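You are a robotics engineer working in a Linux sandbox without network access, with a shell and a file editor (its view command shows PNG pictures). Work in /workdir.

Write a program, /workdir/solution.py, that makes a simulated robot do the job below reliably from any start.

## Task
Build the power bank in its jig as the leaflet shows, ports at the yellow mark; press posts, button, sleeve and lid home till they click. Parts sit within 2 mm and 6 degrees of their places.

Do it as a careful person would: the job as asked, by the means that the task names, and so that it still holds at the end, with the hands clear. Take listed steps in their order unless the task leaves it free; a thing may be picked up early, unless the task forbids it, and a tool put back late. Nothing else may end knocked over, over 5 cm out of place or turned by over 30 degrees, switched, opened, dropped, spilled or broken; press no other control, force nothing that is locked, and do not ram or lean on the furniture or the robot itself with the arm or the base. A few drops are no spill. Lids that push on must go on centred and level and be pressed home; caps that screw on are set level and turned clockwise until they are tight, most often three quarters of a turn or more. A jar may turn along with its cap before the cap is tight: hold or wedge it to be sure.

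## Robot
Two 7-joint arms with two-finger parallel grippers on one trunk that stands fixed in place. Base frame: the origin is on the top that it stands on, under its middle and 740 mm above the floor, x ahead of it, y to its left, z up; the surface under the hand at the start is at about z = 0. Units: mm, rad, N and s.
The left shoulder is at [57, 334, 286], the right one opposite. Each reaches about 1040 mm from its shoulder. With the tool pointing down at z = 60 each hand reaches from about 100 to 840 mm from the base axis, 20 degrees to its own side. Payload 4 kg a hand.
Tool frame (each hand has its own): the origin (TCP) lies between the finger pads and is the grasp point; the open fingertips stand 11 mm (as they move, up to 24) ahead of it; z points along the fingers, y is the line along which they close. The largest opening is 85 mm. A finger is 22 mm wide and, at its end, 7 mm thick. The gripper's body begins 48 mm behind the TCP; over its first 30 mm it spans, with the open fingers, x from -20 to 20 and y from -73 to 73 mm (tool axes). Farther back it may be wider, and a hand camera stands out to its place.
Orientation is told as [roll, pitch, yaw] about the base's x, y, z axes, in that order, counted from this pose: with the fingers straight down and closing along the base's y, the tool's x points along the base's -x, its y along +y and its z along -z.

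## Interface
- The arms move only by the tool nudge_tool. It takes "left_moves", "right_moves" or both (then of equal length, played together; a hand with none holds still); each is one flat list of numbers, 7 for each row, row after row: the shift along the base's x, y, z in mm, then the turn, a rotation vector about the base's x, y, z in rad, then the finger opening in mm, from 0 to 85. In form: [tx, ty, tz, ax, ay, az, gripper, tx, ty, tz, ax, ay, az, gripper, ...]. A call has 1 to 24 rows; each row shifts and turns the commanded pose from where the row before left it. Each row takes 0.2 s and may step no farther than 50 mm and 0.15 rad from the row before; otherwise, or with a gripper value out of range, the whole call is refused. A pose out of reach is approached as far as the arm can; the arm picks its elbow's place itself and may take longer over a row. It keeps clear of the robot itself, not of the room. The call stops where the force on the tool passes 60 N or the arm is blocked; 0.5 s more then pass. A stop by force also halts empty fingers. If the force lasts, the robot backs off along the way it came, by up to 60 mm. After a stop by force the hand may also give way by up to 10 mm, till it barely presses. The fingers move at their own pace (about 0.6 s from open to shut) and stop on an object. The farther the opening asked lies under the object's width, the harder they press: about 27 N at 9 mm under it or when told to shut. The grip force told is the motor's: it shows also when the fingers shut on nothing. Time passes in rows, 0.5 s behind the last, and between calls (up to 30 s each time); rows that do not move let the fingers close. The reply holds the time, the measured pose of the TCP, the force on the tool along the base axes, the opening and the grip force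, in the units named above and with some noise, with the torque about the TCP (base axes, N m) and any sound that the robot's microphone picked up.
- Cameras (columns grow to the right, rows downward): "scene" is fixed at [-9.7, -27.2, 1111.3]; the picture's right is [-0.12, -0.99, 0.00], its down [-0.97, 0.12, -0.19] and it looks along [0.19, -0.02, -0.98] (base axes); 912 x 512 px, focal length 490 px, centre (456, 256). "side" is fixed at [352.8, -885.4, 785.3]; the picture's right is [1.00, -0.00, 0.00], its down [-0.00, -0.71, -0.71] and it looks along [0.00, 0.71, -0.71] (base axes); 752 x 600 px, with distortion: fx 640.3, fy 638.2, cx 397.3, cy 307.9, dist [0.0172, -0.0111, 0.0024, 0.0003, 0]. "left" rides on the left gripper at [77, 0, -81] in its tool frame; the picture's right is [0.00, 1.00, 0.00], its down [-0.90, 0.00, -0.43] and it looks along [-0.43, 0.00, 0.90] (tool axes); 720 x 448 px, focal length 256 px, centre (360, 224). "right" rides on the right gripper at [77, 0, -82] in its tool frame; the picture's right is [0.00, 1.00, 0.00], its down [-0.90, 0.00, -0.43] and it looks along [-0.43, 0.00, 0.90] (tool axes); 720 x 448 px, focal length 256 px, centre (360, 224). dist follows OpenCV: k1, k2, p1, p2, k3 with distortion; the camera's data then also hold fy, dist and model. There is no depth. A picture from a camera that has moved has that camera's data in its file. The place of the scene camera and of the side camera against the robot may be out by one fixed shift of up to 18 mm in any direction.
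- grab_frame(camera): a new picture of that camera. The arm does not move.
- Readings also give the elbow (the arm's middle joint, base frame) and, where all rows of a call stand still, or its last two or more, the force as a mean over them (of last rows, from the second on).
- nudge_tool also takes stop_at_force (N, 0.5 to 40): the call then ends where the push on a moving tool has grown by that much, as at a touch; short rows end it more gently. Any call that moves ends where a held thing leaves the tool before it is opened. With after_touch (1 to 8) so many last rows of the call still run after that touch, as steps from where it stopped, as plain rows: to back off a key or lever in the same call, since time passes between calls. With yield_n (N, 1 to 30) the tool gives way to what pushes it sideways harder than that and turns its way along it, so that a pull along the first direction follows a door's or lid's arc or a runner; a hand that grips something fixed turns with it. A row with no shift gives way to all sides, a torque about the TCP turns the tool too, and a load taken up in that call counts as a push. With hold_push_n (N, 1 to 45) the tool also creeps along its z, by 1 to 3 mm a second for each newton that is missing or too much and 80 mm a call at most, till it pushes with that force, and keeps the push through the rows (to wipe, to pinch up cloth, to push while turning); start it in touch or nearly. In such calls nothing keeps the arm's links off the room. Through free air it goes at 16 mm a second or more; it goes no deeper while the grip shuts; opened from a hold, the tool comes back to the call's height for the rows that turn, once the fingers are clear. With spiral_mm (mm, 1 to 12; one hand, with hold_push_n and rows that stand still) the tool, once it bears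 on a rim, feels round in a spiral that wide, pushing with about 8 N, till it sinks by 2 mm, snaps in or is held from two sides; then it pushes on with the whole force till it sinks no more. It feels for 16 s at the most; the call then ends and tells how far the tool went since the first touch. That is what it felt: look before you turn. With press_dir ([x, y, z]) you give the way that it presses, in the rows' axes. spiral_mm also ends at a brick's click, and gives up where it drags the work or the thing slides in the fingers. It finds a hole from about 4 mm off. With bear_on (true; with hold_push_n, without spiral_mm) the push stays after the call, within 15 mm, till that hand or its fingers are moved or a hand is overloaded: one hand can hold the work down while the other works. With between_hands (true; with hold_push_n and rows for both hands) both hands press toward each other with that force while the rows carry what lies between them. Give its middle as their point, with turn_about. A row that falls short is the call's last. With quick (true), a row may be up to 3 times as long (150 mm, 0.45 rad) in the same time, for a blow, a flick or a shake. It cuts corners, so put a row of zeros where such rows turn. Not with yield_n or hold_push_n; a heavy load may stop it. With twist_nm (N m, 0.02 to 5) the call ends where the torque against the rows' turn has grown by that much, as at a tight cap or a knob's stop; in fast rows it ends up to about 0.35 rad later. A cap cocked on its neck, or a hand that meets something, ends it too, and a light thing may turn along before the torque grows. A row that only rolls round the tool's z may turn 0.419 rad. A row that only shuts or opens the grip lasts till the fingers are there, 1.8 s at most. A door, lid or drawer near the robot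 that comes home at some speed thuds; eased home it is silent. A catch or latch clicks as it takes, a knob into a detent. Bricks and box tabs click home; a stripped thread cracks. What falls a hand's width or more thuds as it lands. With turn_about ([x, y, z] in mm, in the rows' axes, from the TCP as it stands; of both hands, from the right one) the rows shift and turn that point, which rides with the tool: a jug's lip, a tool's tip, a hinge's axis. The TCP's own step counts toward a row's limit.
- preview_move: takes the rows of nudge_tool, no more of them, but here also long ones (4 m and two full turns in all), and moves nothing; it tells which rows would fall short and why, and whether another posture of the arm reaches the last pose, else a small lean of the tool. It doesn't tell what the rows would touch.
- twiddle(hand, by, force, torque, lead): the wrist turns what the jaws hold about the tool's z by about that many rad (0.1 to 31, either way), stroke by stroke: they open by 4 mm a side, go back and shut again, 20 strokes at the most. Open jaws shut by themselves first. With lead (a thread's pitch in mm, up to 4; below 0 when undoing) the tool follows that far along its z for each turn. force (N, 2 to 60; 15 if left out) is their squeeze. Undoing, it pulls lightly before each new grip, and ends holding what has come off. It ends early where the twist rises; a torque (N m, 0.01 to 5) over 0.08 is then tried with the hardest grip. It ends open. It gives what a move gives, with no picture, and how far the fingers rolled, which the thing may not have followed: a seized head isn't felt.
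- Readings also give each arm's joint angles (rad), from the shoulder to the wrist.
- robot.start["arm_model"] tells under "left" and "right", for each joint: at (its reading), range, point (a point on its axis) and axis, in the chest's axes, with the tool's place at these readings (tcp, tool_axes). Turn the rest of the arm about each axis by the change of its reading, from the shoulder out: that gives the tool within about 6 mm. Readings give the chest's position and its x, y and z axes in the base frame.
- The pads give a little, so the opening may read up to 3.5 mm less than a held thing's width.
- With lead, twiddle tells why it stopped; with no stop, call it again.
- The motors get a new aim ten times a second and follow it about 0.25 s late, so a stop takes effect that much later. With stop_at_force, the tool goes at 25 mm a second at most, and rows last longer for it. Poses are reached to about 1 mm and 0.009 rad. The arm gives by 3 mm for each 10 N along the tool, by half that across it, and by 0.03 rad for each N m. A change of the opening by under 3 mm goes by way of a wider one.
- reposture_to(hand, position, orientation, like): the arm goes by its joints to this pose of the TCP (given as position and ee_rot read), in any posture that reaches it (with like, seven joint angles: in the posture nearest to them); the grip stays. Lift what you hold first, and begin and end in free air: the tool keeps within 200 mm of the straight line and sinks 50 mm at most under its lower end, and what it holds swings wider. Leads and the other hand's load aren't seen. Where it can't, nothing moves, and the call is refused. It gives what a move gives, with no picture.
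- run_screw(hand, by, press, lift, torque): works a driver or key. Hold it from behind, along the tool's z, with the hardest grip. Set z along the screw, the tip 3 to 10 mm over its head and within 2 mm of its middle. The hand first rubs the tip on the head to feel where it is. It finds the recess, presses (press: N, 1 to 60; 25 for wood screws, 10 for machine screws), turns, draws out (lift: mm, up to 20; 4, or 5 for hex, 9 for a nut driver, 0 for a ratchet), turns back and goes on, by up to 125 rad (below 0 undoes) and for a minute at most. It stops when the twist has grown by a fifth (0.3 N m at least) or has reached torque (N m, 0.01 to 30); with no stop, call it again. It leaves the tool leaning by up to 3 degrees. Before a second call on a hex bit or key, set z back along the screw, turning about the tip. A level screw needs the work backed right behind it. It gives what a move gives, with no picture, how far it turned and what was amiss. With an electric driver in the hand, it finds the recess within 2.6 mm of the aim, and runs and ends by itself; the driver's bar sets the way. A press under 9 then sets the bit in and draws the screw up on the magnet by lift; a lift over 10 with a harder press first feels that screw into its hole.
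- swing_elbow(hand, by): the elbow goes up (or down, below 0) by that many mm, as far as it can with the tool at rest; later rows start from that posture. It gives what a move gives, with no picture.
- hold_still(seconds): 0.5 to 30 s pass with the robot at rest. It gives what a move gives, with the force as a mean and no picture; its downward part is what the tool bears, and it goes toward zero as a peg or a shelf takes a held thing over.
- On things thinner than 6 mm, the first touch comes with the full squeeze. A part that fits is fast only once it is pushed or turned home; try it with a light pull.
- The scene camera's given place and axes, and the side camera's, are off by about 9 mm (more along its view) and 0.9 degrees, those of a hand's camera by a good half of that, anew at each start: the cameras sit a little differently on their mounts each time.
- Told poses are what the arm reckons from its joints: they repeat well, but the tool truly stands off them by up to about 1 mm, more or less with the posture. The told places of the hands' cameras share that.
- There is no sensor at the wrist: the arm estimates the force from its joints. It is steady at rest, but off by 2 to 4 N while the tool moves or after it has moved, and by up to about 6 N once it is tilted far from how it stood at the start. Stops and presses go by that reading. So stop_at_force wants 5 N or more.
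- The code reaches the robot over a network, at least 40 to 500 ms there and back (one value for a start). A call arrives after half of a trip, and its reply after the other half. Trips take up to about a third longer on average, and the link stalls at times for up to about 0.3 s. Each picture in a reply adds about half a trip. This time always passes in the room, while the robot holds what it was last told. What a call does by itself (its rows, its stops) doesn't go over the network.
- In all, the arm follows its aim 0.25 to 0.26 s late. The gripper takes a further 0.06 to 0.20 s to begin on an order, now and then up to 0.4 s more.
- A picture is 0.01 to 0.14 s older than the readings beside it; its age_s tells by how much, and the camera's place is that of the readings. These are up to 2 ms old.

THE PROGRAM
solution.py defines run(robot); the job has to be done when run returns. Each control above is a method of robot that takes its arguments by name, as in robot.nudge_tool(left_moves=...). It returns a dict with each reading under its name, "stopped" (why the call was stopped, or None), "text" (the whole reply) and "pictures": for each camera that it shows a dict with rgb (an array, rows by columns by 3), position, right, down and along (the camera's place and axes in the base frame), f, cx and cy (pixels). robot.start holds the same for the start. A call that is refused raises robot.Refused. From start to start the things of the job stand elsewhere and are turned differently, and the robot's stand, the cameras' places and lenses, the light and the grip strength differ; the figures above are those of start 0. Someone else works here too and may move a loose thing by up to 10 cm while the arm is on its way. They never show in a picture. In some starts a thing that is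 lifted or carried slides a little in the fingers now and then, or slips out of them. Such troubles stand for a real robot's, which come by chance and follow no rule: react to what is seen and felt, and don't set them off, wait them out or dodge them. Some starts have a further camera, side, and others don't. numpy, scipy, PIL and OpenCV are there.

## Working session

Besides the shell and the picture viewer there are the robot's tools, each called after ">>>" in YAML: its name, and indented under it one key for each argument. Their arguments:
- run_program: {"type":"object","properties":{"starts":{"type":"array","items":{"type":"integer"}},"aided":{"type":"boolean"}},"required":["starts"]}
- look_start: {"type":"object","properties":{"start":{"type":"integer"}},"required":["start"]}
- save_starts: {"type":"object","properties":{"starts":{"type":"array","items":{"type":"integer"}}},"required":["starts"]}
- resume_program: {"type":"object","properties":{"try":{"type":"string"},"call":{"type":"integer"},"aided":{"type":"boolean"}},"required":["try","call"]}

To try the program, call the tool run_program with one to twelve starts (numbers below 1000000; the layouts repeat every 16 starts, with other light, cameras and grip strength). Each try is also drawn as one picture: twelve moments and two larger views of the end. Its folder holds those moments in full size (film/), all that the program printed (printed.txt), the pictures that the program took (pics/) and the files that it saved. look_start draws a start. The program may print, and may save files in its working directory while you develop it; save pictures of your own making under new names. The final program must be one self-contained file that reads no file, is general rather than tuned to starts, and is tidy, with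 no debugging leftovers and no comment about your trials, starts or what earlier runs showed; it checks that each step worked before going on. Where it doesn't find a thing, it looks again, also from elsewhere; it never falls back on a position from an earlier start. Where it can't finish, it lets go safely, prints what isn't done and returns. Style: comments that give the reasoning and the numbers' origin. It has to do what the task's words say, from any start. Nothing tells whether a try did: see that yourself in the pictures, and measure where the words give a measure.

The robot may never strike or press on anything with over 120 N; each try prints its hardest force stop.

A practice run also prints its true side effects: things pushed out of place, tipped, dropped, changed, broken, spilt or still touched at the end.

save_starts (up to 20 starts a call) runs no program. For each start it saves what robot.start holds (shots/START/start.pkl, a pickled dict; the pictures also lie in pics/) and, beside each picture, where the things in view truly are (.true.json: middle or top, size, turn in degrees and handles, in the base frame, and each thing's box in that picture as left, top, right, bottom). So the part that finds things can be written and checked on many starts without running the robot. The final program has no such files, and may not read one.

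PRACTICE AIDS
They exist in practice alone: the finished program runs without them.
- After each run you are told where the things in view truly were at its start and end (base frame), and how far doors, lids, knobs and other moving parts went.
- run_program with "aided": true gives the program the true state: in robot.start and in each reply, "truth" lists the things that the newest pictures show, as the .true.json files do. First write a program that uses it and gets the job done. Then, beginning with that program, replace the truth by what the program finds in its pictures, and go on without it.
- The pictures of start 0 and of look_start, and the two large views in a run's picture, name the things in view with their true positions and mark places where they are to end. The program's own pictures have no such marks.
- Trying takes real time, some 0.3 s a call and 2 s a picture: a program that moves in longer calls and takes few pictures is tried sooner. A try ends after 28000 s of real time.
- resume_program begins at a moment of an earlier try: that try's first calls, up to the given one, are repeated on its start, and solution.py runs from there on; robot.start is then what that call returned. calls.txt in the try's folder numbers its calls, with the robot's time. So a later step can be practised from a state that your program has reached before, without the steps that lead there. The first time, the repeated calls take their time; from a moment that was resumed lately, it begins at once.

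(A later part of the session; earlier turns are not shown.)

```bash
cd /workdir; cat src/40_fit.py src/45_search.py
```

```text
# ---------------------------------------------------------------------------
# Fitting a shape to pictures
# ---------------------------------------------------------------------------

STEP = 0.5  # pixels between the samples of a profile


def colour_match(rgb, colour):
    """How well each pixel fits a colour, from 0 to 1."""
    pale_x, pale_y, full_x, full_y, tolerance, darkest, brightest = np.moveaxis(COLOURS[colour], -1, 0)
    red, green, blue = np.moveaxis(rgb, -1, 0)
    x, y = np.log((red + 12) / (green + 12)) - pale_x, np.log((blue + 12) / (green + 12)) - pale_y
    run_x, run_y = full_x - pale_x, full_y - pale_y
    along = np.clip((x * run_x + y * run_y) / (run_x ** 2 + run_y ** 2), 0, 1)
    hue = np.exp(-0.5 * ((x - along * run_x) ** 2 + (y - along * run_y) ** 2) / tolerance ** 2)
    bright = np.maximum(np.maximum(red, green), blue)
    return hue * np.clip(np.minimum(bright - darkest, brightest - bright) / 60 + 0.5, 0, 1)


class Edges:
    """A shape's outline in one view, with the picture's edges across it."""

    def __init__(self, view, shape, hiders, spacing):
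        self.view = view
        point, tangent, out, colour = shape.outline(view.eye)
        pixel = view.project(point)
        along = view.project(point + tangent) - pixel
        # Thin the points out to an even spacing in the picture.
        inside = view.shows(point)
        keep = np.flatnonzero(np.diff((length(along) * inside).cumsum() // spacing, prepend=0))
        keep = keep[~(hiders + shape.hiders + view.hiders).hide(view.eye, point[keep])]
        self.point, self.pixel, self.colour = point[keep], pixel[keep], colour[keep]
        self.along = unit(along[keep])
        self.normal = self.along[:, ::-1] * (-1, 1)  # out of the face, as it is seen from the front

    def __len__(self):
        return len(self.point)

    def rates(self, pivot):
        """Pixels that each point moves outward per shift and turn of the pivot frame."""
        camera = self.view.frame
        local = apply(inverse(camera), self.point)
        push = np.column_stack([self.normal, -(self.normal * local[:, :2]).sum(axis=1) / local[:, 2]])
        push = (push * self.view.f / local[:, 2:]) @ camera[:3, :3].T @ pivot[:3, :3]
        return np.column_stack([push, np.cross(apply(inverse(pivot), self.point), push)])

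    def scan(self, reach):
        """The edges within reach: how much each looks like the face's, and its offset."""
        steps = int(reach / STEP) + 6
        offsets = np.arange(-steps, steps + 1) * STEP
        line = self.pixel[:, None] + self.normal[:, None] * offsets[:, None]
        left, middle, right = (sample(self.view.rgb, line + self.along[:, None] * side, cv2.INTER_CUBIC)
                               .astype(np.float32) for side in (-1, 0, 1))
        rgb = ndimage.gaussian_filter1d(left + middle + right, 1.1, axis=1) / 3
        slope = length(np.gradient(rgb, STEP, axis=1))
        sideways = ndimage.uniform_filter1d(length(right - left), 3, axis=1) / 2
        before, after = np.roll(slope, 1, axis=1), np.roll(slope, -1, axis=1)
        peak = (slope > before) & (slope >= after) & (np.abs(offsets) <= reach)
        where = offsets + STEP * 0.5 * (after - before) / np.maximum(2 * slope - before - after, 1e-3) * peak
        # Grain gives slopes of about 2 levels a pixel, more where it is bright.
        contrast = np.maximum(slope ** 2 - sideways ** 2, 0) / (2.5 + rgb.mean(axis=2) / 25) ** 2
        inner = colour_match(rgb * self.view.lens.gain, self.colour[:, None])
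        inner = np.maximum(np.roll(inner, 2, axis=1), np.roll(inner, 4, axis=1))
        return peak * contrast / (1 + contrast) * (0.15 + 0.85 * inner), where


def moved(pivot, change):
    return pivot @ pose(change[:3]) @ turn(change[3:]) @ inverse(pivot)


def best_change(score, rates, spread, so_far):
    """Random search for the small move that puts most points on edges."""
    random = np.random.default_rng(0)
    rows, middle = np.arange(len(score))[:, None] * score.shape[1], score.shape[1] // 2
    mean, scatter = np.zeros(6), np.eye(6)
    for _ in range(9):
        tries = mean + random.standard_normal((160, 6)) @ np.linalg.cholesky(scatter).T
        offsets = (rates * spread / STEP) @ tries.T
        blur = np.clip(0.5 * np.median(offsets.std(axis=1)), 1.2, 12)
        soft = np.minimum(ndimage.gaussian_filter1d(score, blur, axis=1) * blur * 2.5, 1)
        columns = np.clip(offsets + middle + 0.5, 0, 2 * middle).astype(int)
        merit = soft.ravel()[rows + columns].mean(axis=0) - 0.004 * ((tries + so_far / spread) ** 2).sum(axis=1)
        elite = tries[np.argsort(-merit)[:20]]
        mean, scatter = elite.mean(axis=0), 0.7 * np.cov(elite.T) + 0.3 * scatter
    return mean * spread


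def nearest_edges(score, where, offsets, width):
    """For each point, the weight and offset of the best edge near it."""
    weights = score * np.exp(-0.5 * ((where - offsets[:, None]) / width) ** 2)
    best = (np.arange(len(score)), weights.argmax(axis=1))
    return weights[best], where[best]


def polish(score, where, rates, spread, so_far, worth=150):
    """Least squares on the nearest edges. Neighbours share their errors, so all
    of them count as no more than `worth` edges that are good to a pixel."""
    change = np.zeros(len(spread))
    for width in (1.2, 1.0, 0.8, 0.6, 0.6):
        weight, offset = nearest_edges(score, where, rates @ change, width)
        weight = weight * worth / max(weight.sum(), worth)
        normal = rates.T @ (rates * weight[:, None]) + np.diag(spread ** -2.0)
        change = np.linalg.solve(normal, rates.T @ (weight * offset) - so_far / spread ** 2)
    return change


def fit(shape, frame, views, spread, hiders=Boxes(), pivot=None):
    """Move a shape from a guess onto its edges in the views.

    `spread` tells how far off the guess may be, in shifts and turns of the
    pivot frame (by default the shape's axes, at its middle). Returns the
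    pose and the share of the outline that the pictures bear out.
    """
    pivot = frame @ pose(shape.middle) if pivot is None else pivot
    spread, total, share = np.array(spread, float), np.zeros(6), 0.0
    hiders = hiders.near(pivot[:3, 3], 250)
    for searching, spacing in ((True, 5), (False, 3), (False, 3)):
        placed = shape.at(moved(pivot, total) @ frame)
        outlines = [edges for view in views if len(edges := Edges(view, placed, hiders, spacing))]
        if sum(map(len, outlines)) < 6:
            return frame, 0.0
        rates = np.concatenate([edges.rates(pivot) for edges in outlines])
        reach = np.clip(2.5 * np.percentile(length(rates * spread), 90), 3, 40) if searching else 3
        score, where = map(np.concatenate, zip(*(edges.scan(reach) for edges in outlines)))
        change = best_change(score, rates, spread, total) if searching else polish(score, where, rates, spread, total)
        total += change
        # Each axis needs its own support, or any long edge would pass for a bar.
        telling = unit(rates[:, :3]) ** 2 + 1e-3
        share = np.cbrt(np.prod(nearest_edges(score, where, rates @ change, 1.0)[0] @ telling / telling.sum(axis=0)))
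    return moved(pivot, total) @ frame, share


def evidence(shape, views, hiders=Boxes(), chance=0.4):
    """The length of outline (half pixels) that the pictures bear out, beyond the share that chance would."""
    total = 0.0
    for view in views:
        if len(edges := Edges(view, shape, hiders, 1.5)):
            total += 3 * (nearest_edges(*edges.scan(3), np.zeros(len(edges)), 0.8)[0] - chance).sum()
    return total


def calibrate_by_shapes(views, things):
    """Trim a camera's mount on level things of known height, and their places with it."""
    spread = np.array([(0.7, 1.0, 2.0, 0.002, 0.002, 0.002)] + [(2, 2, 0.01, 1e-4, 1e-4, 0.01)] * len(things)).ravel()
    total = np.zeros(len(spread))
    for _ in range(4):
        scans, rates = [], []
        for (number, thing), view in itertools.product(enumerate(things, 1), views):
            if len(edges := Edges(view, thing.shape.at(thing.frame), Boxes(), 10)):
                rate = np.zeros((len(edges), 1 + len(things), 6))
                rate[:, 0], rate[:, number] = -edges.rates(view.frame), edges.rates(thing.frame)
                scans.append(edges.scan(3))
                rates.append(rate.reshape(len(edges), -1))
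        change = polish(*map(np.concatenate, (*zip(*scans), rates)), spread, total, worth=2000)
        total += change
        mount, *others = (moved(np.eye(4), step) for step in change.reshape(-1, 6))
        views[0].lens.error = views[0].lens.error @ mount
        for thing, move in zip(things, others):
            thing.frame = thing.frame @ move
# ---------------------------------------------------------------------------
# Searching the table for a shape
# ---------------------------------------------------------------------------

GRID = 2.0  # mm for each pixel of a map


class TableMap:
    """Edges and colours on level planes, blended from the views that look most steeply down."""

    def __init__(self, views, low, high):
        self.low = np.array(low, float)
        self.size = tuple(int(n) for n in (high - self.low) / GRID)
        self.layers, self.planes = [self.flatten(view) for view in views], {}

    @staticmethod
    def flatten(view):
        """The view as a camera that looks straight down would have it."""
        slopes = np.arange(-200, 201) / 200
        rays = np.dstack([*np.meshgrid(slopes, slopes), -np.ones((401, 401))])
        points = view.eye + rays * view.eye[2]
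        rgb = cv2.GaussianBlur(sample(view.rgb, view.project(points)) * view.lens.gain, (0, 0), 0.7)
        dx, dy = (cv2.Sobel(rgb, -1, *order, scale=1 / 8) for order in ((1, 0), (0, 1)))
        # An edge's direction is doubled, so that it is the same from either side.
        edges = np.dstack([(dx * dx - dy * dy).sum(axis=2), 2 * (dx * dy).sum(axis=2)])
        edges /= ((dx * dx + dy * dy).sum(axis=2) + (3 + rgb.mean(axis=2) / 20) ** 2)[..., None]
        weight = view.shows(points) * length(rays) ** -16 * (300 / view.eye[2]) ** 2
        return view.eye, np.clip(rgb, 0, 255).astype(np.uint8), np.dstack([edges, weight]).astype(np.float32)

    def plane(self, height, colour):
        if (height, colour) not in self.planes:
            total = np.zeros((*self.size[::-1], 4), np.float32)
            for eye, rgb, rest in self.layers:
                weight = rest[..., 2:]
                layer = np.dstack([rest[..., :2], colour_match(rgb.astype(np.float32), colour), weight ** 0]) * weight
                scale = (eye[2] - height) / 200 / GRID
                to_map = np.column_stack([np.eye(2) * scale, (eye[:2] - self.low) / GRID - 200 * scale])
                total += cv2.warpAffine(layer, to_map, self.size)
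            self.planes[height, colour] = cv2.GaussianBlur(total[..., :3] / (total[..., 3:] + 1e-4), (0, 0), 0.8)
        return self.planes[height, colour]

    @staticmethod
    def template(shape):
        """A shape seen from above: edges along its outline, its colour inside and not outside."""
        eye = Z * 1e5
        point, tangent, _, colour = shape.outline(eye)
        seen = ~shape.hiders.hide(eye, point)
        point, tangent, colour = point[seen], tangent[seen, :2], colour[seen]
        main, out, weight = np.bincount(colour).argmax(), unit(tangent)[:, ::-1] * (1, -1), length(tangent)
        reach = int(np.abs(point[:, :2]).max() / GRID) + 3
        kernel = np.zeros((2 * reach + 1, 2 * reach + 1, 3), np.float32)
        for channel, offset, value in ((0, 0, out[:, 0] ** 2 - out[:, 1] ** 2), (1, 0, 2 * out[:, 0] * out[:, 1]),
                                       (2, -1.5, 0.6 * (colour == main)), (2, 3, -0.3 * (colour == main))):
            column, row = np.round((point[:, :2] + out * offset) / GRID + reach).astype(int).T
            np.add.at(kernel[..., channel], (row, column), value * weight / weight.sum())
        return kernel, np.median(point[:, 2]), main

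    def guesses(self, shape, rest, yaws, supports, count):
        """The likeliest poses of a shape that rests in this way at one of these heights."""
        best, poses = np.full(self.size[::-1], -1, np.float32), []
        which = np.zeros(best.shape, int)
        for yaw in yaws:
            kernel, height, colour = self.template(shape.at(turn(Z * yaw) @ rest))
            for support in supports:
                plane = self.plane(8 * ((height + support) // 8) + 4, colour)
                plane = cv2.copyMakeBorder(plane, *[len(kernel) // 2] * 4, cv2.BORDER_CONSTANT)
                score = cv2.matchTemplate(plane, kernel, cv2.TM_CCORR)
                which[score > best] = len(poses)
                best = np.maximum(best, score)
                poses.append(shift(z=support) @ turn(Z * yaw) @ rest)
        peaks = np.argwhere(best == ndimage.maximum_filter(best, 11))
        peaks = peaks[np.argsort(-best[tuple(peaks.T)])[:count]]
        return [shift(*(self.low + GRID * peak[::-1])) @ poses[which[tuple(peak)]] for peak in peaks]
```

```bash
cd /workdir; cat src/46_things.py src/47_bench.py
```

```text
# ---------------------------------------------------------------------------
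# The loose parts
# ---------------------------------------------------------------------------

ROUND = ("post", "cell", "button")
ONE_WAY = ("jig", "board", "lid")  # their two ends differ
ALIKE_ENDS = ("post", "sleeve")  # they look the same upside down, but do not click so


def nearest_views(views, point, count):
    """The closest views of a point, all of one hand: the arms disagree by up to 2 mm."""
    showing = sorted((view for view in views if view.shows(point[None])[0]), key=lambda view: length(view.eye - point))
    return [view for view in showing if view.lens is showing[0].lens][:count]


def resting(kind, up):
    """How a part rests when its direction `up` is uppermost.

    Returns a frame in the part, at the middle of the face that it lies on with
    x along that face, and the part's size along the axes of that frame.
    """
    faces = [Z, -Z, unit(up * (1, 1, 0))] if kind in ROUND else [Z, -Z, Y, -Y, X, -X]
    top = max(faces, key=up.dot)
    along = X if top[2] or not (kind in ROUND or top[0]) else Z
    axes = np.column_stack([along, np.cross(top, along), top])
    size = length(axes.T * np.ptp(SHAPES[kind].solids.bounds(), axis=0))
    return pose(SHAPES[kind].middle - top * size[2] / 2, axes), size


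class Thing:
    def __init__(self, kind, frame):
        self.kind, self.shape, self.frame = kind, SHAPES[kind], frame
        self.share = 0.0  # of its outline, that the last pictures bore out
        self.top_seen = False  # whether a hand has looked straight at its top or underside
        self.toppled = abs(frame[2, 2]) < 0.7  # whether it was found on its side

    @property
    def solids(self):
        return self.shape.solids.at(self.frame)

    @property
    def middle(self):
        return apply(self.frame, self.shape.middle)

    @property
    def up(self):
        """Which way is up, in the part's own axes."""
        return self.frame[2, :3]

    def refit(self, views, off, hiders=Boxes()):
        """Fit the pose to the views, from a guess that is about `off` mm wrong."""
        if self.kind not in ROUND:
            turns = (0.03, 0.015, 0.015)
        elif abs(self.up[2]) > 0.9995:
            turns = (0.003, 0.003, 1e-4)  # what stands on so small an end stands straight
        else:
            turns = np.array([1, 1, 1e-3]) * 0.7 / self.shape.middle[2]
        self.frame, self.share = fit(self.shape, self.frame, views, off * np.r_[1, 1, 1, turns], hiders)
        return self

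    def bed(self, ground, views, hiders):
        """Take a bar's tilt from the ground that it lies on, unless the pictures speak against it.

        From above, its roll shows only to about 5 degrees. At rest, its middle
        is as low as the ground under its underside lets it be.
        """
        if self.kind in ROUND:
            return
        rest, size = resting(self.kind, self.up)
        top = self.frame @ rest @ shift(z=size[2])  # it is the top that the pictures place well
        sole = shift(*top[:2, 3]) @ turn(Z * yaw_of(top))
        grid = np.array(list(itertools.product(np.linspace(-0.5, 0.5, 81), np.linspace(-0.5, 0.5, 25), [0]))) * size
        rise_x, rise_y, height = linprog(Z, -grid - Z, -ground.heights(apply(sole, grid)),
                                         bounds=[(-0.7, 0.7), (-0.7, 0.7), (0, None)]).x
        bedded = sole @ shift(z=height) @ turn_about(Z * size[2], np.arcsin([rise_y, -rise_x, 0])) @ inverse(rest)
        frame, share = fit(self.shape, bedded, views, (1.5, 1.5, 0.7, 0.004, 0.004, 0.01), hiders, pivot=bedded @ rest)
        if share > self.share - 0.06:
            self.frame, self.share = frame, share

    def turned_over(self, axis=X):
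        """The same thing after half a turn about the middle of its main body."""
        solids = self.shape.solids
        return Thing(self.kind, self.frame @ turn_about(solids.middles[solids.halves.prod(axis=1).argmax()], axis * PI))

    def merit(self, axis, views, hiders):
        """What speaks for this pose against the one turned over. Top up has the benefit of the doubt."""
        telltales = self.shape.at(self.frame).unlike(self.shape.at(self.turned_over(axis).frame))
        if self.kind in ROUND:  # from farther off, the rings on their ends run together
            views = [view for view in views if length(view.eye - self.middle) < 190]
        return evidence(telltales, views, hiders, chance=0.3 - 0.1 * self.up[2]) + 5 * self.up[2]

    def choose_side(self, views, hiders):
        """Turned over or end for end, only details differ. Returns whether it had been taken wrongly."""
        axes = () if self.kind in ALIKE_ENDS or self.top_seen else (Z, X, Y, Z) if self.kind in ONE_WAY else (X,)
        before = self.frame
        for axis in axes:
            other = self.turned_over(axis).refit(views, 1.5, hiders)
            if other.merit(axis, views, hiders) > self.merit(axis, views, hiders) + 12:
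                self.frame, self.share = other.frame, other.share
        return self.frame is not before


def candidates(table, views, kind, attitude, count, supports, hiders=Boxes()):
    """Places where a thing may lie with this roll and pitch, each fitted to the nearest views."""
    shape, (roll, pitch), found = SHAPES[kind], attitude, []
    rest = turn(Y * pitch) @ turn(X * roll) @ pose(-shape.middle)
    rest = shift(z=-shape.solids.at(rest).bounds()[0, 2]) @ rest
    leaning = pitch or roll % (PI / 2)
    round_trip = 2 * PI if leaning or kind in ONE_WAY else 0.01 if kind in ROUND and roll != PI / 2 else PI
    for frame in table.guesses(shape, rest, np.arange(0, round_trip, 0.07), supports, count):
        thing = Thing(kind, frame)
        near = nearest_views(views, thing.middle, 5)
        if leaning and near:
            thing.refit(near, 7, hiders)
        if len(near) > 1 and thing.refit(near, 4, hiders).share > 0.15:
            found.append(thing.refit(near, 2, hiders))
    return found


# ---------------------------------------------------------------------------
# What is where
# ---------------------------------------------------------------------------

TABLE_AREA = np.array([(-60, -680), (740, 580)])  # as far as the hands reach on the table
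# Shares of an outline: a true fit has 0.5 to 0.9, less if partly hidden; patterned cloth can give 0.4.
SURE, FAIR, LIKELY = 0.52, 0.44, 0.28
# The trunk's foot, bracket and mast, and the feet of the two arms.
OWN_BODY = (box(52, 52, (0, 100)) + box((-110, 78), 32, (90, 190)) + box((-160, -70), 30, (0, 1100))
            + box((12, 108), (282, 378), (0, 240)) + box((12, 108), (-378, -282), (0, 240)))
# In the jig's frame: the mat with its six rests; and the leaflet, taken a little
# steeper than it is to leave some room, with the wall behind it.
MAT = box(380, (-125, 145), (-JIG_TOP, MAT_TOP - JIG_TOP)) + union(
    box(3.5, 16, (0, 7)).at(shift(x + end, y, MAT_TOP - JIG_TOP))
    for x, y in ((-222, -23), (222, -23), (222, -89)) for end in (-52, 52))
BACKDROP = (box(215, (0, 60), (0, 325)).at(shift(0, 164.5, -JIG_TOP) @ turn(-X * 0.51))
            + box(900, (390, 500), (0, 1200)))
RACK_PLACES = [shift(x, 10, MAT_TOP - JIG_TOP) @ turn(Z * PI / 2) for x in (-352, 352)]
LEVEL = np.array([1, 1, 0.01, 1e-4, 1e-4, 0.01])  # the freedom of a level thing of known height
# Rolls and pitches to search with: upright, on the side and upside down; and leaning on something.
LEVEL_ATTITUDES = [(0, 0), (PI / 2, 0), (PI, 0)]
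LEANING_ATTITUDES = [(0, 0.2), (0, 0.5), (0.8, 0), (1.25, 0), (PI / 2, 0.3), (2.4, 0), (PI, 0.2), (PI, 0.5)]


class Bench:
    def __init__(self):
        self.jig, self.racks = None, []
        self.loose = []  # things that lie about
        self.clutter = Boxes()  # other things, as far as they are known
        self.empty_places = []  # where a find did not stand a closer look
        self.snags = []  # poses at which a hand failed to get hold of the present part
        self.built = Shape()  # in the frame of the stack
        self.stack = np.eye(4)

    def standing(self, but=None):
        """Everything whose pose is known, as shapes in the base frame."""
        things = [thing for thing in [self.jig] + self.racks + self.loose if thing not in (None, but)]
        return [(thing.shape, thing.frame) for thing in things] + [(self.built, self.stack)]

    def hiders(self, but=None):
        return union(shape.hiders.at(frame) for shape, frame in self.standing(but))

    def ground(self):
        return box(2000, 2000, (-100, 0)) + (MAT.at(self.jig.frame) if self.jig else Boxes())

    def supports(self):
        return self.ground() + union(thing.solids for thing in [self.jig] + self.racks)

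    def obstacles(self, but=None):
        things = union(shape.solids.at(frame) for shape, frame in self.standing(but))
        return things + OWN_BODY.grown(6) + (BACKDROP.at(self.jig.frame) if self.jig else Boxes())

    def snag_cost(self, tool):
        """What keeps a hand from trying again just what has failed."""
        return sum(6 * abs(tool[:3, 1] @ snag[:3, 1]) / (1 + length((tool - snag)[:3, 3]) / 20) for snag in self.snags)

    def find_jig(self, table, views):
        """Find the jig and the racks, trim each camera on them, and note the clutter."""
        found = [jig for jig in candidates(table, views, "jig", (0, 0), 3, (MAT_TOP,)) if jig.share > LIKELY]
        if not found:
            return
        best = max(found, key=lambda jig: jig.share).frame
        ways = [shift(*best[:2, 3], JIG_TOP) @ turn(Z * (yaw_of(best) + half)) for half in (0, PI)]
        near = nearest_views(views, best[:3, 3], 8)
        self.jig = Thing("jig", max(ways, key=lambda frame: evidence(JIG.at(frame), near)))
        self.racks = [Thing("rack", self.jig.frame @ place) for place in RACK_PLACES]
        for lens in dict.fromkeys(view.lens for view in views):
            own = [view for view in views if view.lens is lens]
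            for thing in [self.jig] + self.racks:
                thing.frame, _ = fit(thing.shape, thing.frame, nearest_views(own, thing.middle, 8), 3 * LEVEL)
            calibrate_by_shapes(own, [self.jig] + self.racks)
            self.find_clutter(own)
        self.stack = self.jig.frame

    def in_racks(self, views, kind):
        """Rods that may stand in the racks' holes; from above they are too small to search for."""
        places = {"post": (75,), "cell": (-75, -25, 25)}.get(kind, ())
        things = [Thing(kind, rack.frame @ shift(x)) for rack in self.racks for x in places]
        return [thing.refit(nearest_views(views, thing.middle, 5), 2, self.hiders()) for thing in things]

    def on_stack(self, views, step):
        """The step's part, if it has been left in or over its place; else None."""
        # A post can lean by 0.12 rad in its hole, and a bar hang on the posts by as much.
        tilts = 0.12 * (spokes(1.1) if step.kind in ROUND else np.outer((-1, -0.5, 0.5, 1), Y))
        things = [Thing(step.kind, self.stack @ shift(step.x, 0, height) @ turn(tilt))
                  for height in np.arange(step.seat, step.entry + 5, 5) for tilt in (0 * Z, *tilts)]
        best = max((thing.refit(nearest_views(views, thing.middle, 5), 2, self.hiders()) for thing in things),
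                   key=lambda thing: thing.share)
        return best if best.share > FAIR else None

    def find_clutter(self, views):
        """Mark whatever else stands out from the table, by the features on it."""
        points = feature_points(views)
        points = points[(points[:, 2] > 14) & (points[:, 2] < 125) & (self.obstacles().gaps(points).min(axis=0) > 6)]
        self.clutter += union(box(8, 8, 8).at(pose(point)) for point in np.unique((points / 5).round() * 5, axis=0))

    def clear_clutter(self, thing):
        """A part's own features are no clutter; nor are lone ones, which are mismatches."""
        clutter = self.clutter[thing.solids.gaps(self.clutter.middles).min(axis=0) > 12]
        apart = length((clutter.middles[:, None] - clutter.middles)[..., :2])
        self.clutter = clutter[((apart > 15) & (apart < 60)).sum(axis=1) > 3]

    def has_room(self, thing, in_the_open):
        """Whether a find is neither inside something known nor a picture on the leaflet."""
        taken = union(other.solids for other in self.loose)
        if in_the_open:
            taken = self.hiders() + self.ground()[:2].grown(-3) + OWN_BODY + BACKDROP.at(self.jig.frame @ shift(z=25))
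        solids = thing.solids  # a bar's ends do not count, as a post may run through them
        return Boxes(solids.frames, np.minimum(solids.halves, 62)).clearance(taken) > -3

    def add(self, thing, views):
        """Take a find into the loose things. What has toppled off the mat lies with its top away from it."""
        self.clear_clutter(thing)
        hiders, inside = self.hiders() + self.clutter, apply(inverse(self.jig.frame), thing.middle)
        outward = self.jig.frame[:3, :2] @ (inside - np.clip(inside, *MAT.bounds()))[:2]
        if thing.frame[:3, 2] @ (Z + 0.5 * unit(outward)) < 0:
            thing.frame = thing.turned_over().refit(views, 1.5, hiders).frame
        thing.choose_side(views, hiders)
        thing.bed(self.supports(), views, hiders)
        self.loose.append(thing)

    def find_parts(self, table, views, wanted, effort):
        """Add the wanted parts to the loose things, the surest first. Returns what is still missing.

        With an effort of 1 or 2, they may also lean or lie on the stack, and weaker finds are accepted.
        """
        wanted = Counter(wanted)
        found = [(thing, False) for kind in wanted for thing in self.in_racks(views, kind)]
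        tops = set(JIG_TOP + self.built.solids.heights(np.outer((-55, 55), X)))
        rounds = [(attitude, (0, MAT_TOP)) for attitude in LEVEL_ATTITUDES]
        if effort:
            rounds += [(attitude, (top,)) for top in tops | {JIG_TOP} for attitude in LEVEL_ATTITUDES]
            rounds += [(attitude, (top,)) for top in sorted(tops | {MAT_TOP + 4}) for attitude in LEANING_ATTITUDES]
        for number, (attitude, supports) in enumerate(rounds, 1):
            needed = SURE if number < len(rounds) else FAIR if effort < 2 else LIKELY
            for kind, count in wanted.items():
                found += [(thing, True) for thing in candidates(table, views, kind, attitude, count + 4 + 4 * effort, supports,
                                                                self.hiders() + self.clutter if effort else Boxes())]
            for thing, in_the_open in sorted(found, key=lambda entry: -entry[0].share):
                tried = any(length(thing.middle - place) < 12 for place in self.empty_places)
                if thing.share > (SURE if tried else needed) and wanted[thing.kind] and self.has_room(thing, in_the_open):
                    self.add(thing, nearest_views(views, thing.middle, 5))
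                    wanted -= Counter([thing.kind])
        return wanted
```

```bash
cd /workdir; cat src/50_arm.py src/55_grasps.py
```

```text
# ---------------------------------------------------------------------------
# One arm
# ---------------------------------------------------------------------------

# From robot.start["arm_model"], with some room left at the joints' limits and
# at the straight elbow and wrist.
SHOULDER, UPPER_ARM, FOREARM, HAND = np.array([60, 330, 285.7]), 420.8, 314.3, 309.5
LOWEST_JOINTS = np.array([-2.3, -0.3, -3.0, 0.35, -2.85, 0.05, -2.85])
HIGHEST_JOINTS = np.array([2.3, 1.9, 3.0, 2.51, 2.85, 1.95, 2.85])
# The hand camera with its bracket, the plug opposite, the wrist and its collar.
WRIST_BOXES = (box((30, 97), 20, (-115, -72)) + box((-60, -30), 17, (-137, -85))
               + box(46, 46, (-HAND - 46, -140)) + box((30, 86), 50, (-215, -155)))


class Mishap(Exception):
    """A step did not go as it should; the caller looks again and tries anew."""


def hand_pose(place, yaw, pitch=0.0):
    """The hand pointing down. Its camera looks straight down at a pitch of 0.445."""
    return pose(place) @ turn(Z * yaw) @ turn(Y * (PI + pitch))


@lru_cache
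def hand_boxes(opening):
    return gripper_boxes(opening) + WRIST_BOXES


def strain(joints):
    """A cost for postures near a joint's limit, where the arm follows less well."""
    room = np.minimum(joints - LOWEST_JOINTS, HIGHEST_JOINTS - joints)
    return 5 * np.maximum((0.2, 0.1, 0, 0.3, 0.3, 0.35, 0.3) - room, 0).sum() + 0.1 * abs(joints[6]) + 0.5 * joints[1]


def gap(moving, fixed):
    """The clearance between two sets of boxes, of which only the near ones count."""
    return moving.clearance(fixed.near(moving.middles, length(moving.halves).max() + 20))


def step_between(start, goal):
    """The shift and the turn, about the base's axes, from one pose to another."""
    return np.r_[goal[:3, 3] - start[:3, 3], turn_of(goal @ inverse(start))]


def stepped(start, step):
    return pose(step[:3]) @ turn_about(start[:3, 3], step[3:]) @ start


class Arm:
    def __init__(self, robot, readings, name):
        self.robot, self.readings, self.name = robot, readings, name
        self.side = 1 if name == "left" else -1
        self.shoulder = SHOULDER * (1, self.side, 1)
        self.signs = np.array([-self.side, 1, self.side, 1, self.side, 1, self.side])
        self.parked = hand_pose((270, 600 * self.side, 250), PI)
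        self.lens = Lens()
        self.aim, self.opening = self.tool, 85.0  # what the arm was last told
        self.held, self.held_width, self.setbacks = None, 0.0, 0
        # The held thing's pose in the tool frame: as measured, and as expected from how it was taken.
        self.grip = self.expected_grip = np.eye(4)
        self.grip_views = []

    def read(self, what):
        return np.array(self.readings[f"{self.name}_{what}"], float)

    @property
    def tool(self):
        axes = Rotation.from_euler("xyz", self.read("ee_rot")).as_matrix()
        return pose(self.read("position"), axes) @ turn(Y * PI)

    @property
    def width(self):
        return float(self.read("grip_width"))

    def take(self, thing, grip):
        self.held, self.held_width, self.setbacks = thing, self.width, 0
        self.expect(grip)

    def expect(self, grip):
        self.grip, self.expected_grip, self.grip_views = grip, grip, []

    def has_lost(self):
        return self.held is not None and self.width < max(self.held_width - 4, 0.8)

    def let_go(self):
        self.held = None
        self.set_opening(self.held_width + 8)

    def joints_for(self, tool):
        """The joint angles with the elbow up, or None where the pose is out of reach."""
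        wrist = apply(tool, -HAND * Z) - self.shoulder
        cosine = (wrist @ wrist - UPPER_ARM ** 2 - FOREARM ** 2) / (2 * UPPER_ARM * FOREARM)
        elbow, heading = np.arccos(np.clip(cosine, -1, 1)), np.arctan2(wrist[1], wrist[0])
        lean = np.arccos(unit(wrist)[2]) - np.arctan2(FOREARM * np.sin(elbow), UPPER_ARM + FOREARM * np.cos(elbow))
        rest = turn(-Y * (lean + elbow)) @ turn(-Z * heading) @ tool
        joints = np.array([heading, lean, 0, elbow, np.arctan2(rest[1, 2], rest[0, 2]), tilt_of(rest),
                           np.arctan2(-rest[2, 1], rest[2, 0])]) * self.signs
        return joints if ((joints > LOWEST_JOINTS) & (joints < HIGHEST_JOINTS)).all() else None

    def posture(self, joints):
        """The tool's pose and the boxes of the two long links at these angles."""
        q = joints * self.signs
        upper = pose(self.shoulder) @ turn(Z * q[0]) @ turn(Y * q[1]) @ turn(Z * q[2])
        fore = upper @ shift(z=UPPER_ARM) @ turn(Y * q[3])
        wrist = fore @ shift(z=FOREARM) @ turn(Z * q[4]) @ turn(Y * q[5])
        links = box(48, 70, (0, UPPER_ARM + 48)).at(upper) + box(44, 50, (0, FOREARM)).at(fore)
        return wrist @ turn(Z * (q[6] + PI)) @ shift(z=HAND), links

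    def limb(self, tool, opening):
        """The whole arm's boxes with the hand at this pose, which must be in reach."""
        return self.posture(self.joints_for(tool))[1] + hand_boxes(opening).at(tool)

    def reaches(self, *tools):
        return all(self.joints_for(tool) is not None for tool in tools)

    def load_boxes(self):
        """The hand and what it holds, in the tool frame."""
        return hand_boxes(round(self.width)) + (self.held.shape.solids.at(self.grip) if self.held else Boxes())

    def boxes(self):
        return self.posture(self.read("joint angles"))[1] + self.load_boxes().at(self.tool)

    def listen(self, reply):
        """A catch snaps as it takes, and pops if it springs open again."""
        heard = str(reply.get("heard"))
        self.readings["snaps"] += heard.count("snap") + heard.count("click")
        self.readings["pops"] += heard.count("pop")
        return reply

    def look(self):
        picture = self.listen(self.robot.grab_frame(camera=self.name))["pictures"][self.name]
        view = View(picture, self.tool, self.width, self.lens)
        if self.held:
            view.hiders = self.held.shape.solids.at(self.tool @ self.grip).grown(1)
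        return view

    def nudge(self, steps, **options):
        """Play the steps as rows. Returns whether all of them were played."""
        rows = [float(v) for step in steps for v in (*step, self.opening)]
        self.readings.update(self.listen(self.robot.nudge_tool(**{f"{self.name}_moves": rows}, **options)))
        for step in steps:
            self.aim = stepped(self.aim, step)
        if self.readings["stopped"]:
            self.aim = self.tool
        return not self.readings["stopped"]

    def slide(self, goal, pace=30.0, **options):
        """Go straight to a pose, by `pace` mm a row. Returns whether nothing stopped it."""
        step = step_between(self.aim, goal)
        count = int(max(length(step[:3]) / pace, length(step[3:]) / 0.12)) + 1
        return all(self.nudge([step / count] * min(24, count - done), **options) for done in range(0, count, 24))

    def move(self, goal, pace=30.0):
        for _ in range(2):
            if not self.slide(goal, pace):
                break
            if length(self.tool[:3, 3] - goal[:3, 3]) < 4:
                return
            self.aim = self.tool
        raise Mishap(f"the {self.name} hand did not get there ({self.readings['stopped']})")

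    def feel(self, goal, force=7.0, pace=5.0):
        """Go on until something is touched. Returns the way that was left, in mm."""
        self.slide(goal, pace, stop_at_force=force)
        return length(self.tool[:3, 3] - goal[:3, 3])

    def settle(self, goal, points, within):
        """Bring these points (tool frame) to within so many mm of their goals, sideways.

        Every move of some size ends up to half a mm and 5 mrad off, by chance,
        while tiny moves go in jerks of 1 mm. So the hand draws back a little
        and comes again until it stands well.
        """
        self.move(goal, 15)
        for attempt in range(12):
            if length((apply(self.tool, points) - apply(goal, points))[:, :2]).max() < within + 0.02 * attempt:
                break
            away = np.array([1.5, 1.5, 0, 0.015, 0.015, 0.015]) * (-1) ** attempt + (0, 0, 3, 0, 0, 0)
            self.nudge([away, 0.25 * step_between(self.tool, goal) - away, np.zeros(6)])

    def set_opening(self, opening):
        self.opening = float(np.clip(opening, 0, 85))
        self.nudge([np.zeros(6)])

    def sweep(self, goal):
        """Go the way that evenly turning joints would, but by rows."""
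        start, end = self.read("joint angles"), self.joints_for(goal)
        for joints in np.linspace(start, end, 2 + int(np.abs(end - start).max() / 0.25))[1:]:
            if not self.slide(self.posture(joints)[0]):
                return
        self.move(goal)

    def reposture(self, goal):
        angles = Rotation.from_matrix((goal @ turn(Y * PI))[:3, :3]).as_euler("xyz")
        try:
            self.readings.update(self.listen(self.robot.reposture_to(
                hand=self.name, position=goal[:3, 3].tolist(), orientation=angles.tolist(),
                like=self.joints_for(goal).tolist())))
        except self.robot.Refused:
            self.sweep(goal)
        self.aim = self.tool if self.readings["stopped"] else goal
        if self.readings["stopped"]:
            raise Mishap(f"the {self.name} arm was stopped ({self.readings['stopped']})")


# ---------------------------------------------------------------------------
# Ways to hold a part
# ---------------------------------------------------------------------------

# `tool` and `way_in` (from where the fingers stand clear) are in the part's frame.
Grasp = namedtuple("Grasp", "tool way_in width cost")

# What the fingers close on, for a part that is the right way up: its length and
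# width, how high over the underside their tips may stay (best first), and its place.
# The board is too thin to pinch off the table; it is taken by one socket, or over all three.
Handle = namedtuple("Handle", "span width lows place", defaults=[np.eye(4)])
HANDLES = {"foot": [Handle(112, 29.7, [0.5])], "post": [Handle(8, 8, [60])],
           "minus rail": [Handle(112, 24, [-3, -0.5])], "plus rail": [Handle(112, 24, [-3, -0.5])],
           "deep spacer": [Handle(112, 24, [2, 10])], "cell": [Handle(18, 18, [37, 47])],
           "shallow spacer": [Handle(112, 24, [1, 6])], "button": [Handle(10, 10.5, [1.5, 4])],
           "board": [Handle(14, 6.8, [3.5], shift(-28)), Handle(7, 57.8, [4.5, 6.5], shift(-30.4) @ turn(Z * PI / 2))],
           "sleeve": [Handle(112, 29.8, [60])], "lid": [Handle(112, 30, [4])]}
LEANS = (0, 0.25, -0.25, 0.5, -0.5, PI / 4, -PI / 4)


def pinch(x, low, depth, lean, width):
    """The hand with its lowest corner at height `low`, and the lowest `depth` mm of its pads around x."""
    tool = turn(Y * (PI + lean)) @ shift(z=-fingertip(width))
    pad = apply(tool, [(across, 0, fingertip(width) - back) for across in range(-11, 12, 2) for back in range(0, 30, 2)])
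    bottom = pad[:, 2].min()
    return shift(x - pad[pad[:, 2] <= bottom + depth, 0].mean(), 0, low - bottom) @ tool


def wall_pinches(rest, size):
    """A sleeve on its flat side is too wide for the jaws, so they pinch one of its narrow walls.

    The hand leans out from an open end, and the upper corner of one finger
    reaches in as far as the sleeve's upper lip allows.
    """
    for end, wall, lean, flip in itertools.product((-PI / 2, PI / 2), (-82, 82), (0.5, 0.65, 0.8), (0, PI)):
        frame = rest @ turn(Z * end)
        low = 1.5 + 11 * np.sin(lean)  # of the fingertip's middle
        x = size[1] / 2 + 11 / np.cos(lean) - (size[2] - 4.5 - low) * np.tan(lean)
        tool = hand_pose((x, wall, low), 0, lean) @ shift(z=-fingertip(2)) @ turn(Z * flip)
        yield Grasp(frame @ tool, frame[:3, :3] @ tool[:3, 2] * 42, 2.1, 4 * (0.8 - lean))


def grasps(kind, up=Z):
    """The ways to take a part whose direction `up` is uppermost."""
    rest, size = resting(kind, up)
    handles, standing = HANDLES[kind], kind in ROUND and rest[2, 2]
    if rest[2, 2] <= 0:
        lows = [max(0.5, size[2] - 20), max(size[2] / 2 - 1.5, size[2] - 10)]
        handles = [Handle(*size[:2], lows)]
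        if size[0] < 75 and not standing:  # rolled against something, it can still be taken by its two ends
            handles.append(Handle(32, size[0], [lows[1] / 2, size[2] / 2], turn(Z * PI / 2)))
    if handles[0].width > 80:
        return list(wall_pinches(rest, size))
    yaws, found = np.arange(24) * PI / 12 if standing else (0, PI), []
    for rank, (span, width, lows, place) in enumerate(handles):
        reach = max(span / 2 - 11, 0)
        offsets = np.linspace(-reach, reach, 2 * int(np.ceil(reach / 15)) + 1)
        if span > 100:  # of a bar that lies beside the stack, only a very end may be free
            offsets = np.r_[offsets, 3 - size[0] / 2, size[0] / 2 - 3]
        for offset, lean, low in itertools.product(offsets, LEANS, lows):
            tool = pinch(offset, low, size[2] - low, lean, width)
            cost = 3 * rank + abs(offset) / 20 + 4 * abs(lean) + 1.5 * lows.index(low)
            found += [Grasp(rest @ place @ turn(Z * yaw) @ tool, rest[:3, 2] * (low - size[2] - 14), width, cost)
                      for yaw in yaws]
    return found
```

```bash
cd /workdir; cat src/60_plan.py
```

```text
# ---------------------------------------------------------------------------
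# Planning: nothing moves here
# ---------------------------------------------------------------------------

CRUISE = 135  # nothing on the bench is taller than the finished bank, 125 mm
DETOURS = ((0, 0, 40), (0, 0, 110), (-70, 0, 70), (70, 0, 70), (-150, 0, 20), (-130, 0, 160), (0, 0, 220))

Pick = namedtuple("Pick", "cost arm thing grasp opening")
Meeting = namedtuple("Meeting", "cost giver_tool grasp")


def raised(tool, load):
    """The pose straight above at which the hand and its load pass over everything."""
    return shift(z=max(0, CRUISE - load.at(tool).bounds()[0, 2])) @ tool


def way_in(frame, grasp):
    """The hand's pose where it stands clear of a part, and where it closes on it."""
    return frame @ pose(-grasp.way_in) @ grasp.tool, frame @ grasp.tool


def cheapest(options, price):
    """The option with the least price. Each comes with a lower bound, which saves pricing most."""
    best = None
    for bound, option in sorted(options, key=lambda entry: entry[0]):
        if best and best[0] <= bound:
            break
        priced = price(bound, *option)
        if priced and (not best or priced[0] < best[0]):
            best = priced
    return best


class Planner:
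    def __init__(self, bench, arms):
        self.bench, self.arms = bench, arms

    def other(self, arm):
        return self.arms[arm is self.arms[0]]

    def route(self, arm, goal):
        """Poses to pass, the goal last, such that turning the joints evenly hits nothing."""
        load = arm.load_boxes()
        fixed = self.bench.obstacles(but=arm.held) + self.bench.ground() + self.other(arm).boxes()

        def room(joints):
            tool, links = arm.posture(joints)
            return min(gap(load.at(tool), fixed), gap(links[1:], fixed))

        def passable(start, end):
            shares = np.linspace(0, 1, 5 + int(np.abs(end - start).max() / 0.12))[:, None]
            path = start + shares * (end - start)
            places = np.array([arm.posture(joints)[0][:3, 3] for joints in path])
            # reposture_to refuses a way that sinks by 50 mm or strays by 200.
            return (places[:, 2].min() > places[[0, -1], 2].min() - 35
                    and length(places - places[0] - shares * (places[-1] - places[0])).max() < 170
                    and all(room(joints) > margin for joints in path[1:-1]))

        def vias():
            for detour, share in itertools.product(DETOURS, (0.5, 0, 1, 0.25, 0.75)):
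                via = pose(detour) @ arm.posture(here + share * (there - here))[0]
                if (joints := arm.joints_for(via)) is not None and room(joints) > margin + 5:
                    yield via, joints

        if arm.reaches(goal):
            here, there = arm.read("joint angles"), arm.joints_for(goal)
            margin = min(12, room(here) - 3, room(there) - 3)
            if room(there) > 0 and passable(here, there):
                return [goal]
            ways, unreached = [([], here)], dict(enumerate(vias() if room(there) > 0 else ()))
            for stops, start in ways:  # breadth first: the list grows on the way
                for number, (via, joints) in list(unreached.items()):
                    if passable(start, joints):
                        if passable(joints, there):
                            return stops + [via, goal]
                        ways.append((stops + [via], unreached.pop(number)[1]))
        raise Mishap(f"no free way for the {arm.name} hand")

    def placing(self, arm, step, grip, width):
        """The best turn for a held part in the stack, with its cost; None if this grip will not do."""
        turns = 1 if step.kind in ONE_WAY else 24 if step.kind in ROUND else 2
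        fixed, options = self.bench.obstacles(but=arm.held), []
        # Held at a very end, a bar's far hole is out of sight.
        if grip[2, 2] > -0.65 or abs(apply(inverse(grip), Z * fingertip(width))[0]) > 68:
            return None
        for number in range(turns):
            place = shift(step.x, 0, step.seat) @ turn(Z * 2 * PI * number / turns)
            tool = self.bench.stack @ place @ inverse(grip)
            if step.kind in ROUND:  # with the jaws square to the bank, or turned by steps from there
                place = place @ turn(-Z * (yaw_of(inverse(grip) @ turn(Z * PI / 2)) % (2 * PI / turns)))
                tool = self.bench.stack @ place @ inverse(grip)
            if arm.reaches(tool, shift(z=CRUISE - JIG_TOP - step.seat) @ tool):
                askew = abs(tool[:3, 1] @ self.bench.stack[:3, 0])
                options.append((strain(arm.joints_for(tool)) + askew, (place, tool)))

        def price(cost, place, tool):
            room = min(gap(hand_boxes(round(width) + 8).at(shift(z=z) @ tool), fixed) for z in (0, 30, 60))
            return (cost + max(0, 3 - room) / 2, place) if room > 0.5 else None

        return cheapest(options, price)

    def meeting(self, giver, step, grip, width):
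        """Where one hand shows a part, so that the other can take it the right way up."""
        taker, fixed = self.other(giver), self.bench.obstacles() + box(2000, 2000, (-100, CRUISE))
        giving = hand_boxes(round(width) + 12)

        def postures(grasp):
            clear, closed = way_in(grip, grasp)
            across = unit(closed[:3, 2] - Z) * giver.side  # from the one wrist to the other
            centred = turn(swing(across, Y)) @ pose(-closed[:3, 3] / 2)
            for roll, yaw, tip, x, y, z in itertools.product(np.arange(12) * PI / 6, (0, -0.5, 0.5), (0, -0.4, 0.4),
                                                             (250, 330), (-140, 0, 140), (240,)):
                tool = pose((x, y, z)) @ turn(Z * yaw) @ turn(X * tip) @ turn(Y * roll) @ centred
                if (giver.reaches(tool, tool @ shift(z=-90))
                        and taker.reaches(tool @ closed, tool @ clear @ shift(z=-70))):
                    over_stack = max(0, 1 - length((x, y) - self.bench.stack[:2, 3]) / 200)
                    yield (strain(giver.joints_for(tool)) + strain(taker.joints_for(tool @ closed)) + over_stack,
                           (tool, closed, grasp))

        def price_posture(cost, tool, closed, grasp):
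            hands = giving.at(tool) + hand_boxes(round(grasp.width) + 14).at(tool @ closed)
            if gap(hands, fixed) > 10 and giver.limb(tool, width).clearance(taker.limb(tool @ closed, grasp.width)) > 4:
                return Meeting(cost, tool, grasp)
            return None

        def price_grasp(cost, grasp):
            placing = self.placing(taker, step, inverse(grasp.tool), grasp.width)
            found = placing and cheapest(postures(grasp), price_posture)
            return found and found._replace(cost=cost)

        options = []
        for grasp in grasps(step.kind):
            room = min(hand_boxes(round(grasp.width) + 14).at(tool).clearance(giving) for tool in way_in(grip, grasp))
            if room > 6:
                options.append((grasp.cost + max(0, 20 - room) / 4, (grasp,)))
        return cheapest(sorted(options, key=lambda entry: entry[0])[:6], price_grasp)

    def picks(self, things):
        """Every grasp of these things that an arm can reach and has room for, with its cost."""
        ground = self.bench.ground()
        for thing, arm in itertools.product(things, self.arms):
            idle = self.other(arm)
            fixed = (self.bench.obstacles(but=thing) + idle.limb(idle.parked, 85).grown(40)).near(thing.middle, 450)
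            clutter = self.bench.clutter.near(thing.middle, 200)
            across = max(0, -arm.side * thing.middle[1]) / 200  # on its own side an arm has more room
            for grasp in grasps(thing.kind, thing.up):
                clear, closed = way_in(thing.frame, grasp)
                if not arm.reaches(closed, shift(z=CRUISE) @ closed):
                    continue
                cost, options = grasp.cost + strain(arm.joints_for(closed)) + across + self.bench.snag_cost(closed), []
                # The clutter is known only in spots, so it costs but does not forbid.
                hand = hand_boxes(round(grasp.width) + 14)
                cost += max(0, 10 - gap(hand.at(closed) + hand.at(clear), clutter)) / 2
                cost += 6 * clutter.grown(6).hide((clear @ NOMINAL_MOUNT)[:3, 3], thing.solids[0].corners()).mean()
                for spare in (14, 9, 5):  # mm by which the jaws open beyond the part's width
                    hand = hand_boxes(round(grasp.width) + spare)
                    room = gap(hand.at(closed) + hand.at(clear) + hand.at(shift(z=45) @ clear), fixed)
                    if room > 0.7 and gap(hand.at(closed), ground) > -1.8:
                        options.append(Pick(cost + 6 / min(room, 6) + 6 / spare, arm, thing, grasp, grasp.width + spare))
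                        if room > 5:
                            break
                if options:
                    yield min(options, key=lambda pick: pick.cost)

    def pick(self, step, things):
        """The best grasp, if any: to place the part, else to hand it over, else to turn it toward upright."""
        picks, known = sorted(self.picks(things), key=lambda pick: pick.cost), {}

        def price(cost, pick):
            # Turning a round part about its axis changes nothing for placing it.
            key = (pick.arm, pick.grasp.tool[2 if step.kind in ROUND else slice(3)].round(2).tobytes())
            if key not in known:
                known[key] = self.placing(pick.arm, step, inverse(pick.grasp.tool), pick.grasp.width)
            return known[key] and pick._replace(cost=cost + known[key][0])

        def price_handover(cost, pick):
            meeting = self.meeting(pick.arm, step, inverse(pick.grasp.tool), pick.grasp.width)
            return meeting and pick._replace(cost=cost + meeting.cost)

        direct = [(pick.cost, (pick,)) for pick in picks if pick.thing.up[2] > 0.6]
        return (cheapest(direct, price) or cheapest([(pick.cost, (pick,)) for pick in picks[:40]], price_handover)
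                or min(picks, key=lambda pick: pick.cost + 20 * pick.grasp.tool[2, 2], default=None))

    def shoving(self, thing):
        """The arm, its pose and the shortest way to push a hemmed-in part to where it can be taken."""
        rest, size = resting(thing.kind, thing.up)
        sole, part, hand = thing.frame @ rest, thing.shape.hiders.at(thing.frame), hand_boxes(0)
        # Whatever it may lie against is square to the jig.
        askew = (yaw_of(sole) - yaw_of(self.bench.jig.frame) + PI / 4) % (PI / 2) - PI / 4
        sole = pose(sole[:3, 3]) @ turn(Z * (yaw_of(sole) - askew * (abs(askew) < 0.08)))
        fixed = (self.bench.obstacles() + self.bench.ground()).near(thing.middle, 600)
        tightest = min(gap(part, fixed), 0) - 1.5

        def passes(boxes, way, margin=0.0):
            return all(gap(boxes.at(pose(place)), fixed) > margin for place in np.linspace(0, way, int(length(way) / 15)))

        def starts(side):
            """The shut fingers behind the part's middle; off its middle they would slide past it."""
            frame, (span, width) = sole @ turn(Z * side * PI / 2), np.roll(size[:2], side)
            for lean, yaw, offset, low in itertools.product(LEANS, np.arange(4) * PI / 2, np.linspace(-1, 1, 9),
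                                                            (1.5, size[2] / 2 - 1)):
                tool = turn(X * lean) @ hand_pose(Z * fingertip(0), yaw)
                tool = frame @ shift(0, offset * (width / 4 + 8), low - hand.at(tool).bounds()[0, 2]) @ tool
                start = pose(-frame[:3, 0] * (span / 2 + 18)) @ tool
                off_middle = (hand.at(tool).gaps(thing.middle).min() + 2) / width
                if off_middle < 0.25 and passes(hand.at(start), Z * CRUISE):
                    cost = (abs(lean) + 12 * off_middle + self.bench.snag_cost(start)
                            + max(0, 4 - gap(hand.at(shift(z=2.5) @ start), fixed)))
                    yield from ((cost + strain(arm.joints_for(start)), arm, start)
                                for arm in self.arms if arm.reaches(start, raised(start, hand)))

        options = [sorted(starts(side), key=lambda option: option[0]) for side in range(4)]
        for distance, side, veer in itertools.product((50, 100, 170, 280, 350), (0, 2, 1, 3), (0, 0.3, -0.3)):
            way = distance * (sole @ turn(Z * (side * PI / 2 + veer)))[:3, 0]
            pushes = ((arm, start, way) for _, arm, start in options[side]
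                      if arm.reaches(pose(way) @ start) and passes(hand.at(start), way))
            if passes(part, way, tightest) and (push := next(pushes, None)):
                if any(self.picks([Thing(thing.kind, pose(way - 25 * unit(way)) @ thing.frame)])):
                    return push
        raise Mishap(f"no hand can get at the {thing.kind}")

    def sidestep(self, arm):
        """The shift that draws a part lengthwise from under any clutter, which it would else lift along."""
        load, fixed = arm.load_boxes().at(arm.aim), self.bench.obstacles()
        close = self.bench.clutter.near(arm.held.shape.solids.at(arm.aim @ arm.grip).corners(), 25).middles
        along = unit(np.cross(arm.aim[:3, 1], Z))
        along *= np.sign(((arm.aim[:3, 3] - close) @ along).sum())
        for distance, rise in itertools.product((70, 45), (0, 15, 40)):
            way = distance * along + rise * Z
            if all(gap(load.at(pose(way * share)), fixed) > 0 for share in (0.25, 0.5, 0.75, 1)):
                return way
        return 0 * along

    def setting_down(self, arm):
        """The hand's pose to put its part on free, level ground, as near to upright as it can; and the drop."""
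        thing, ground, options = arm.held, self.bench.ground(), []
        fixed, back = self.bench.obstacles() + self.bench.clutter, -arm.grip[2, :3]
        for rank, up in enumerate([Z] + [back * (1, 1, 0) + 1e-3 * X] * (thing.kind == "button") + [back]):
            rest, size = resting(thing.kind, up)
            for x, y, yaw in itertools.product(range(170, 560, 35), range(-300, 301, 40), np.arange(8) * PI / 4):
                sole = shift(x, y, ground.heights((x, y, 0))[0]) @ turn(Z * yaw)
                tool = sole @ inverse(arm.grip @ rest)
                if tool[2, 2] < -0.6 and arm.reaches(tool, shift(z=CRUISE) @ tool):
                    cost = 8 * rank + strain(arm.joints_for(tool)) + abs(y - 180 * arm.side) / 200
                    options.append((cost, (box(*size[:2] / 2, (0, size[2])).at(sole), tool)))

        def price(cost, part, tool):
            hand = hand_boxes(round(arm.width) + 14).at(tool)
            drop = max(0, -gap(hand, ground))  # where the fingers touch down before the part
            level = np.ptp(ground.heights(part.grown(8).corners())) == 0 and gap(part, ground) > -0.5
            free = gap(part, fixed) > 25 and gap(hand + hand.at(shift(z=60)), fixed) > 8
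            return (cost + drop / 3, shift(z=drop) @ tool, drop) if level and free and drop < 12 else None

        if best := cheapest(options, price):
            return best[1:]
        raise Mishap(f"there is no room to put the {thing.kind} down")
```

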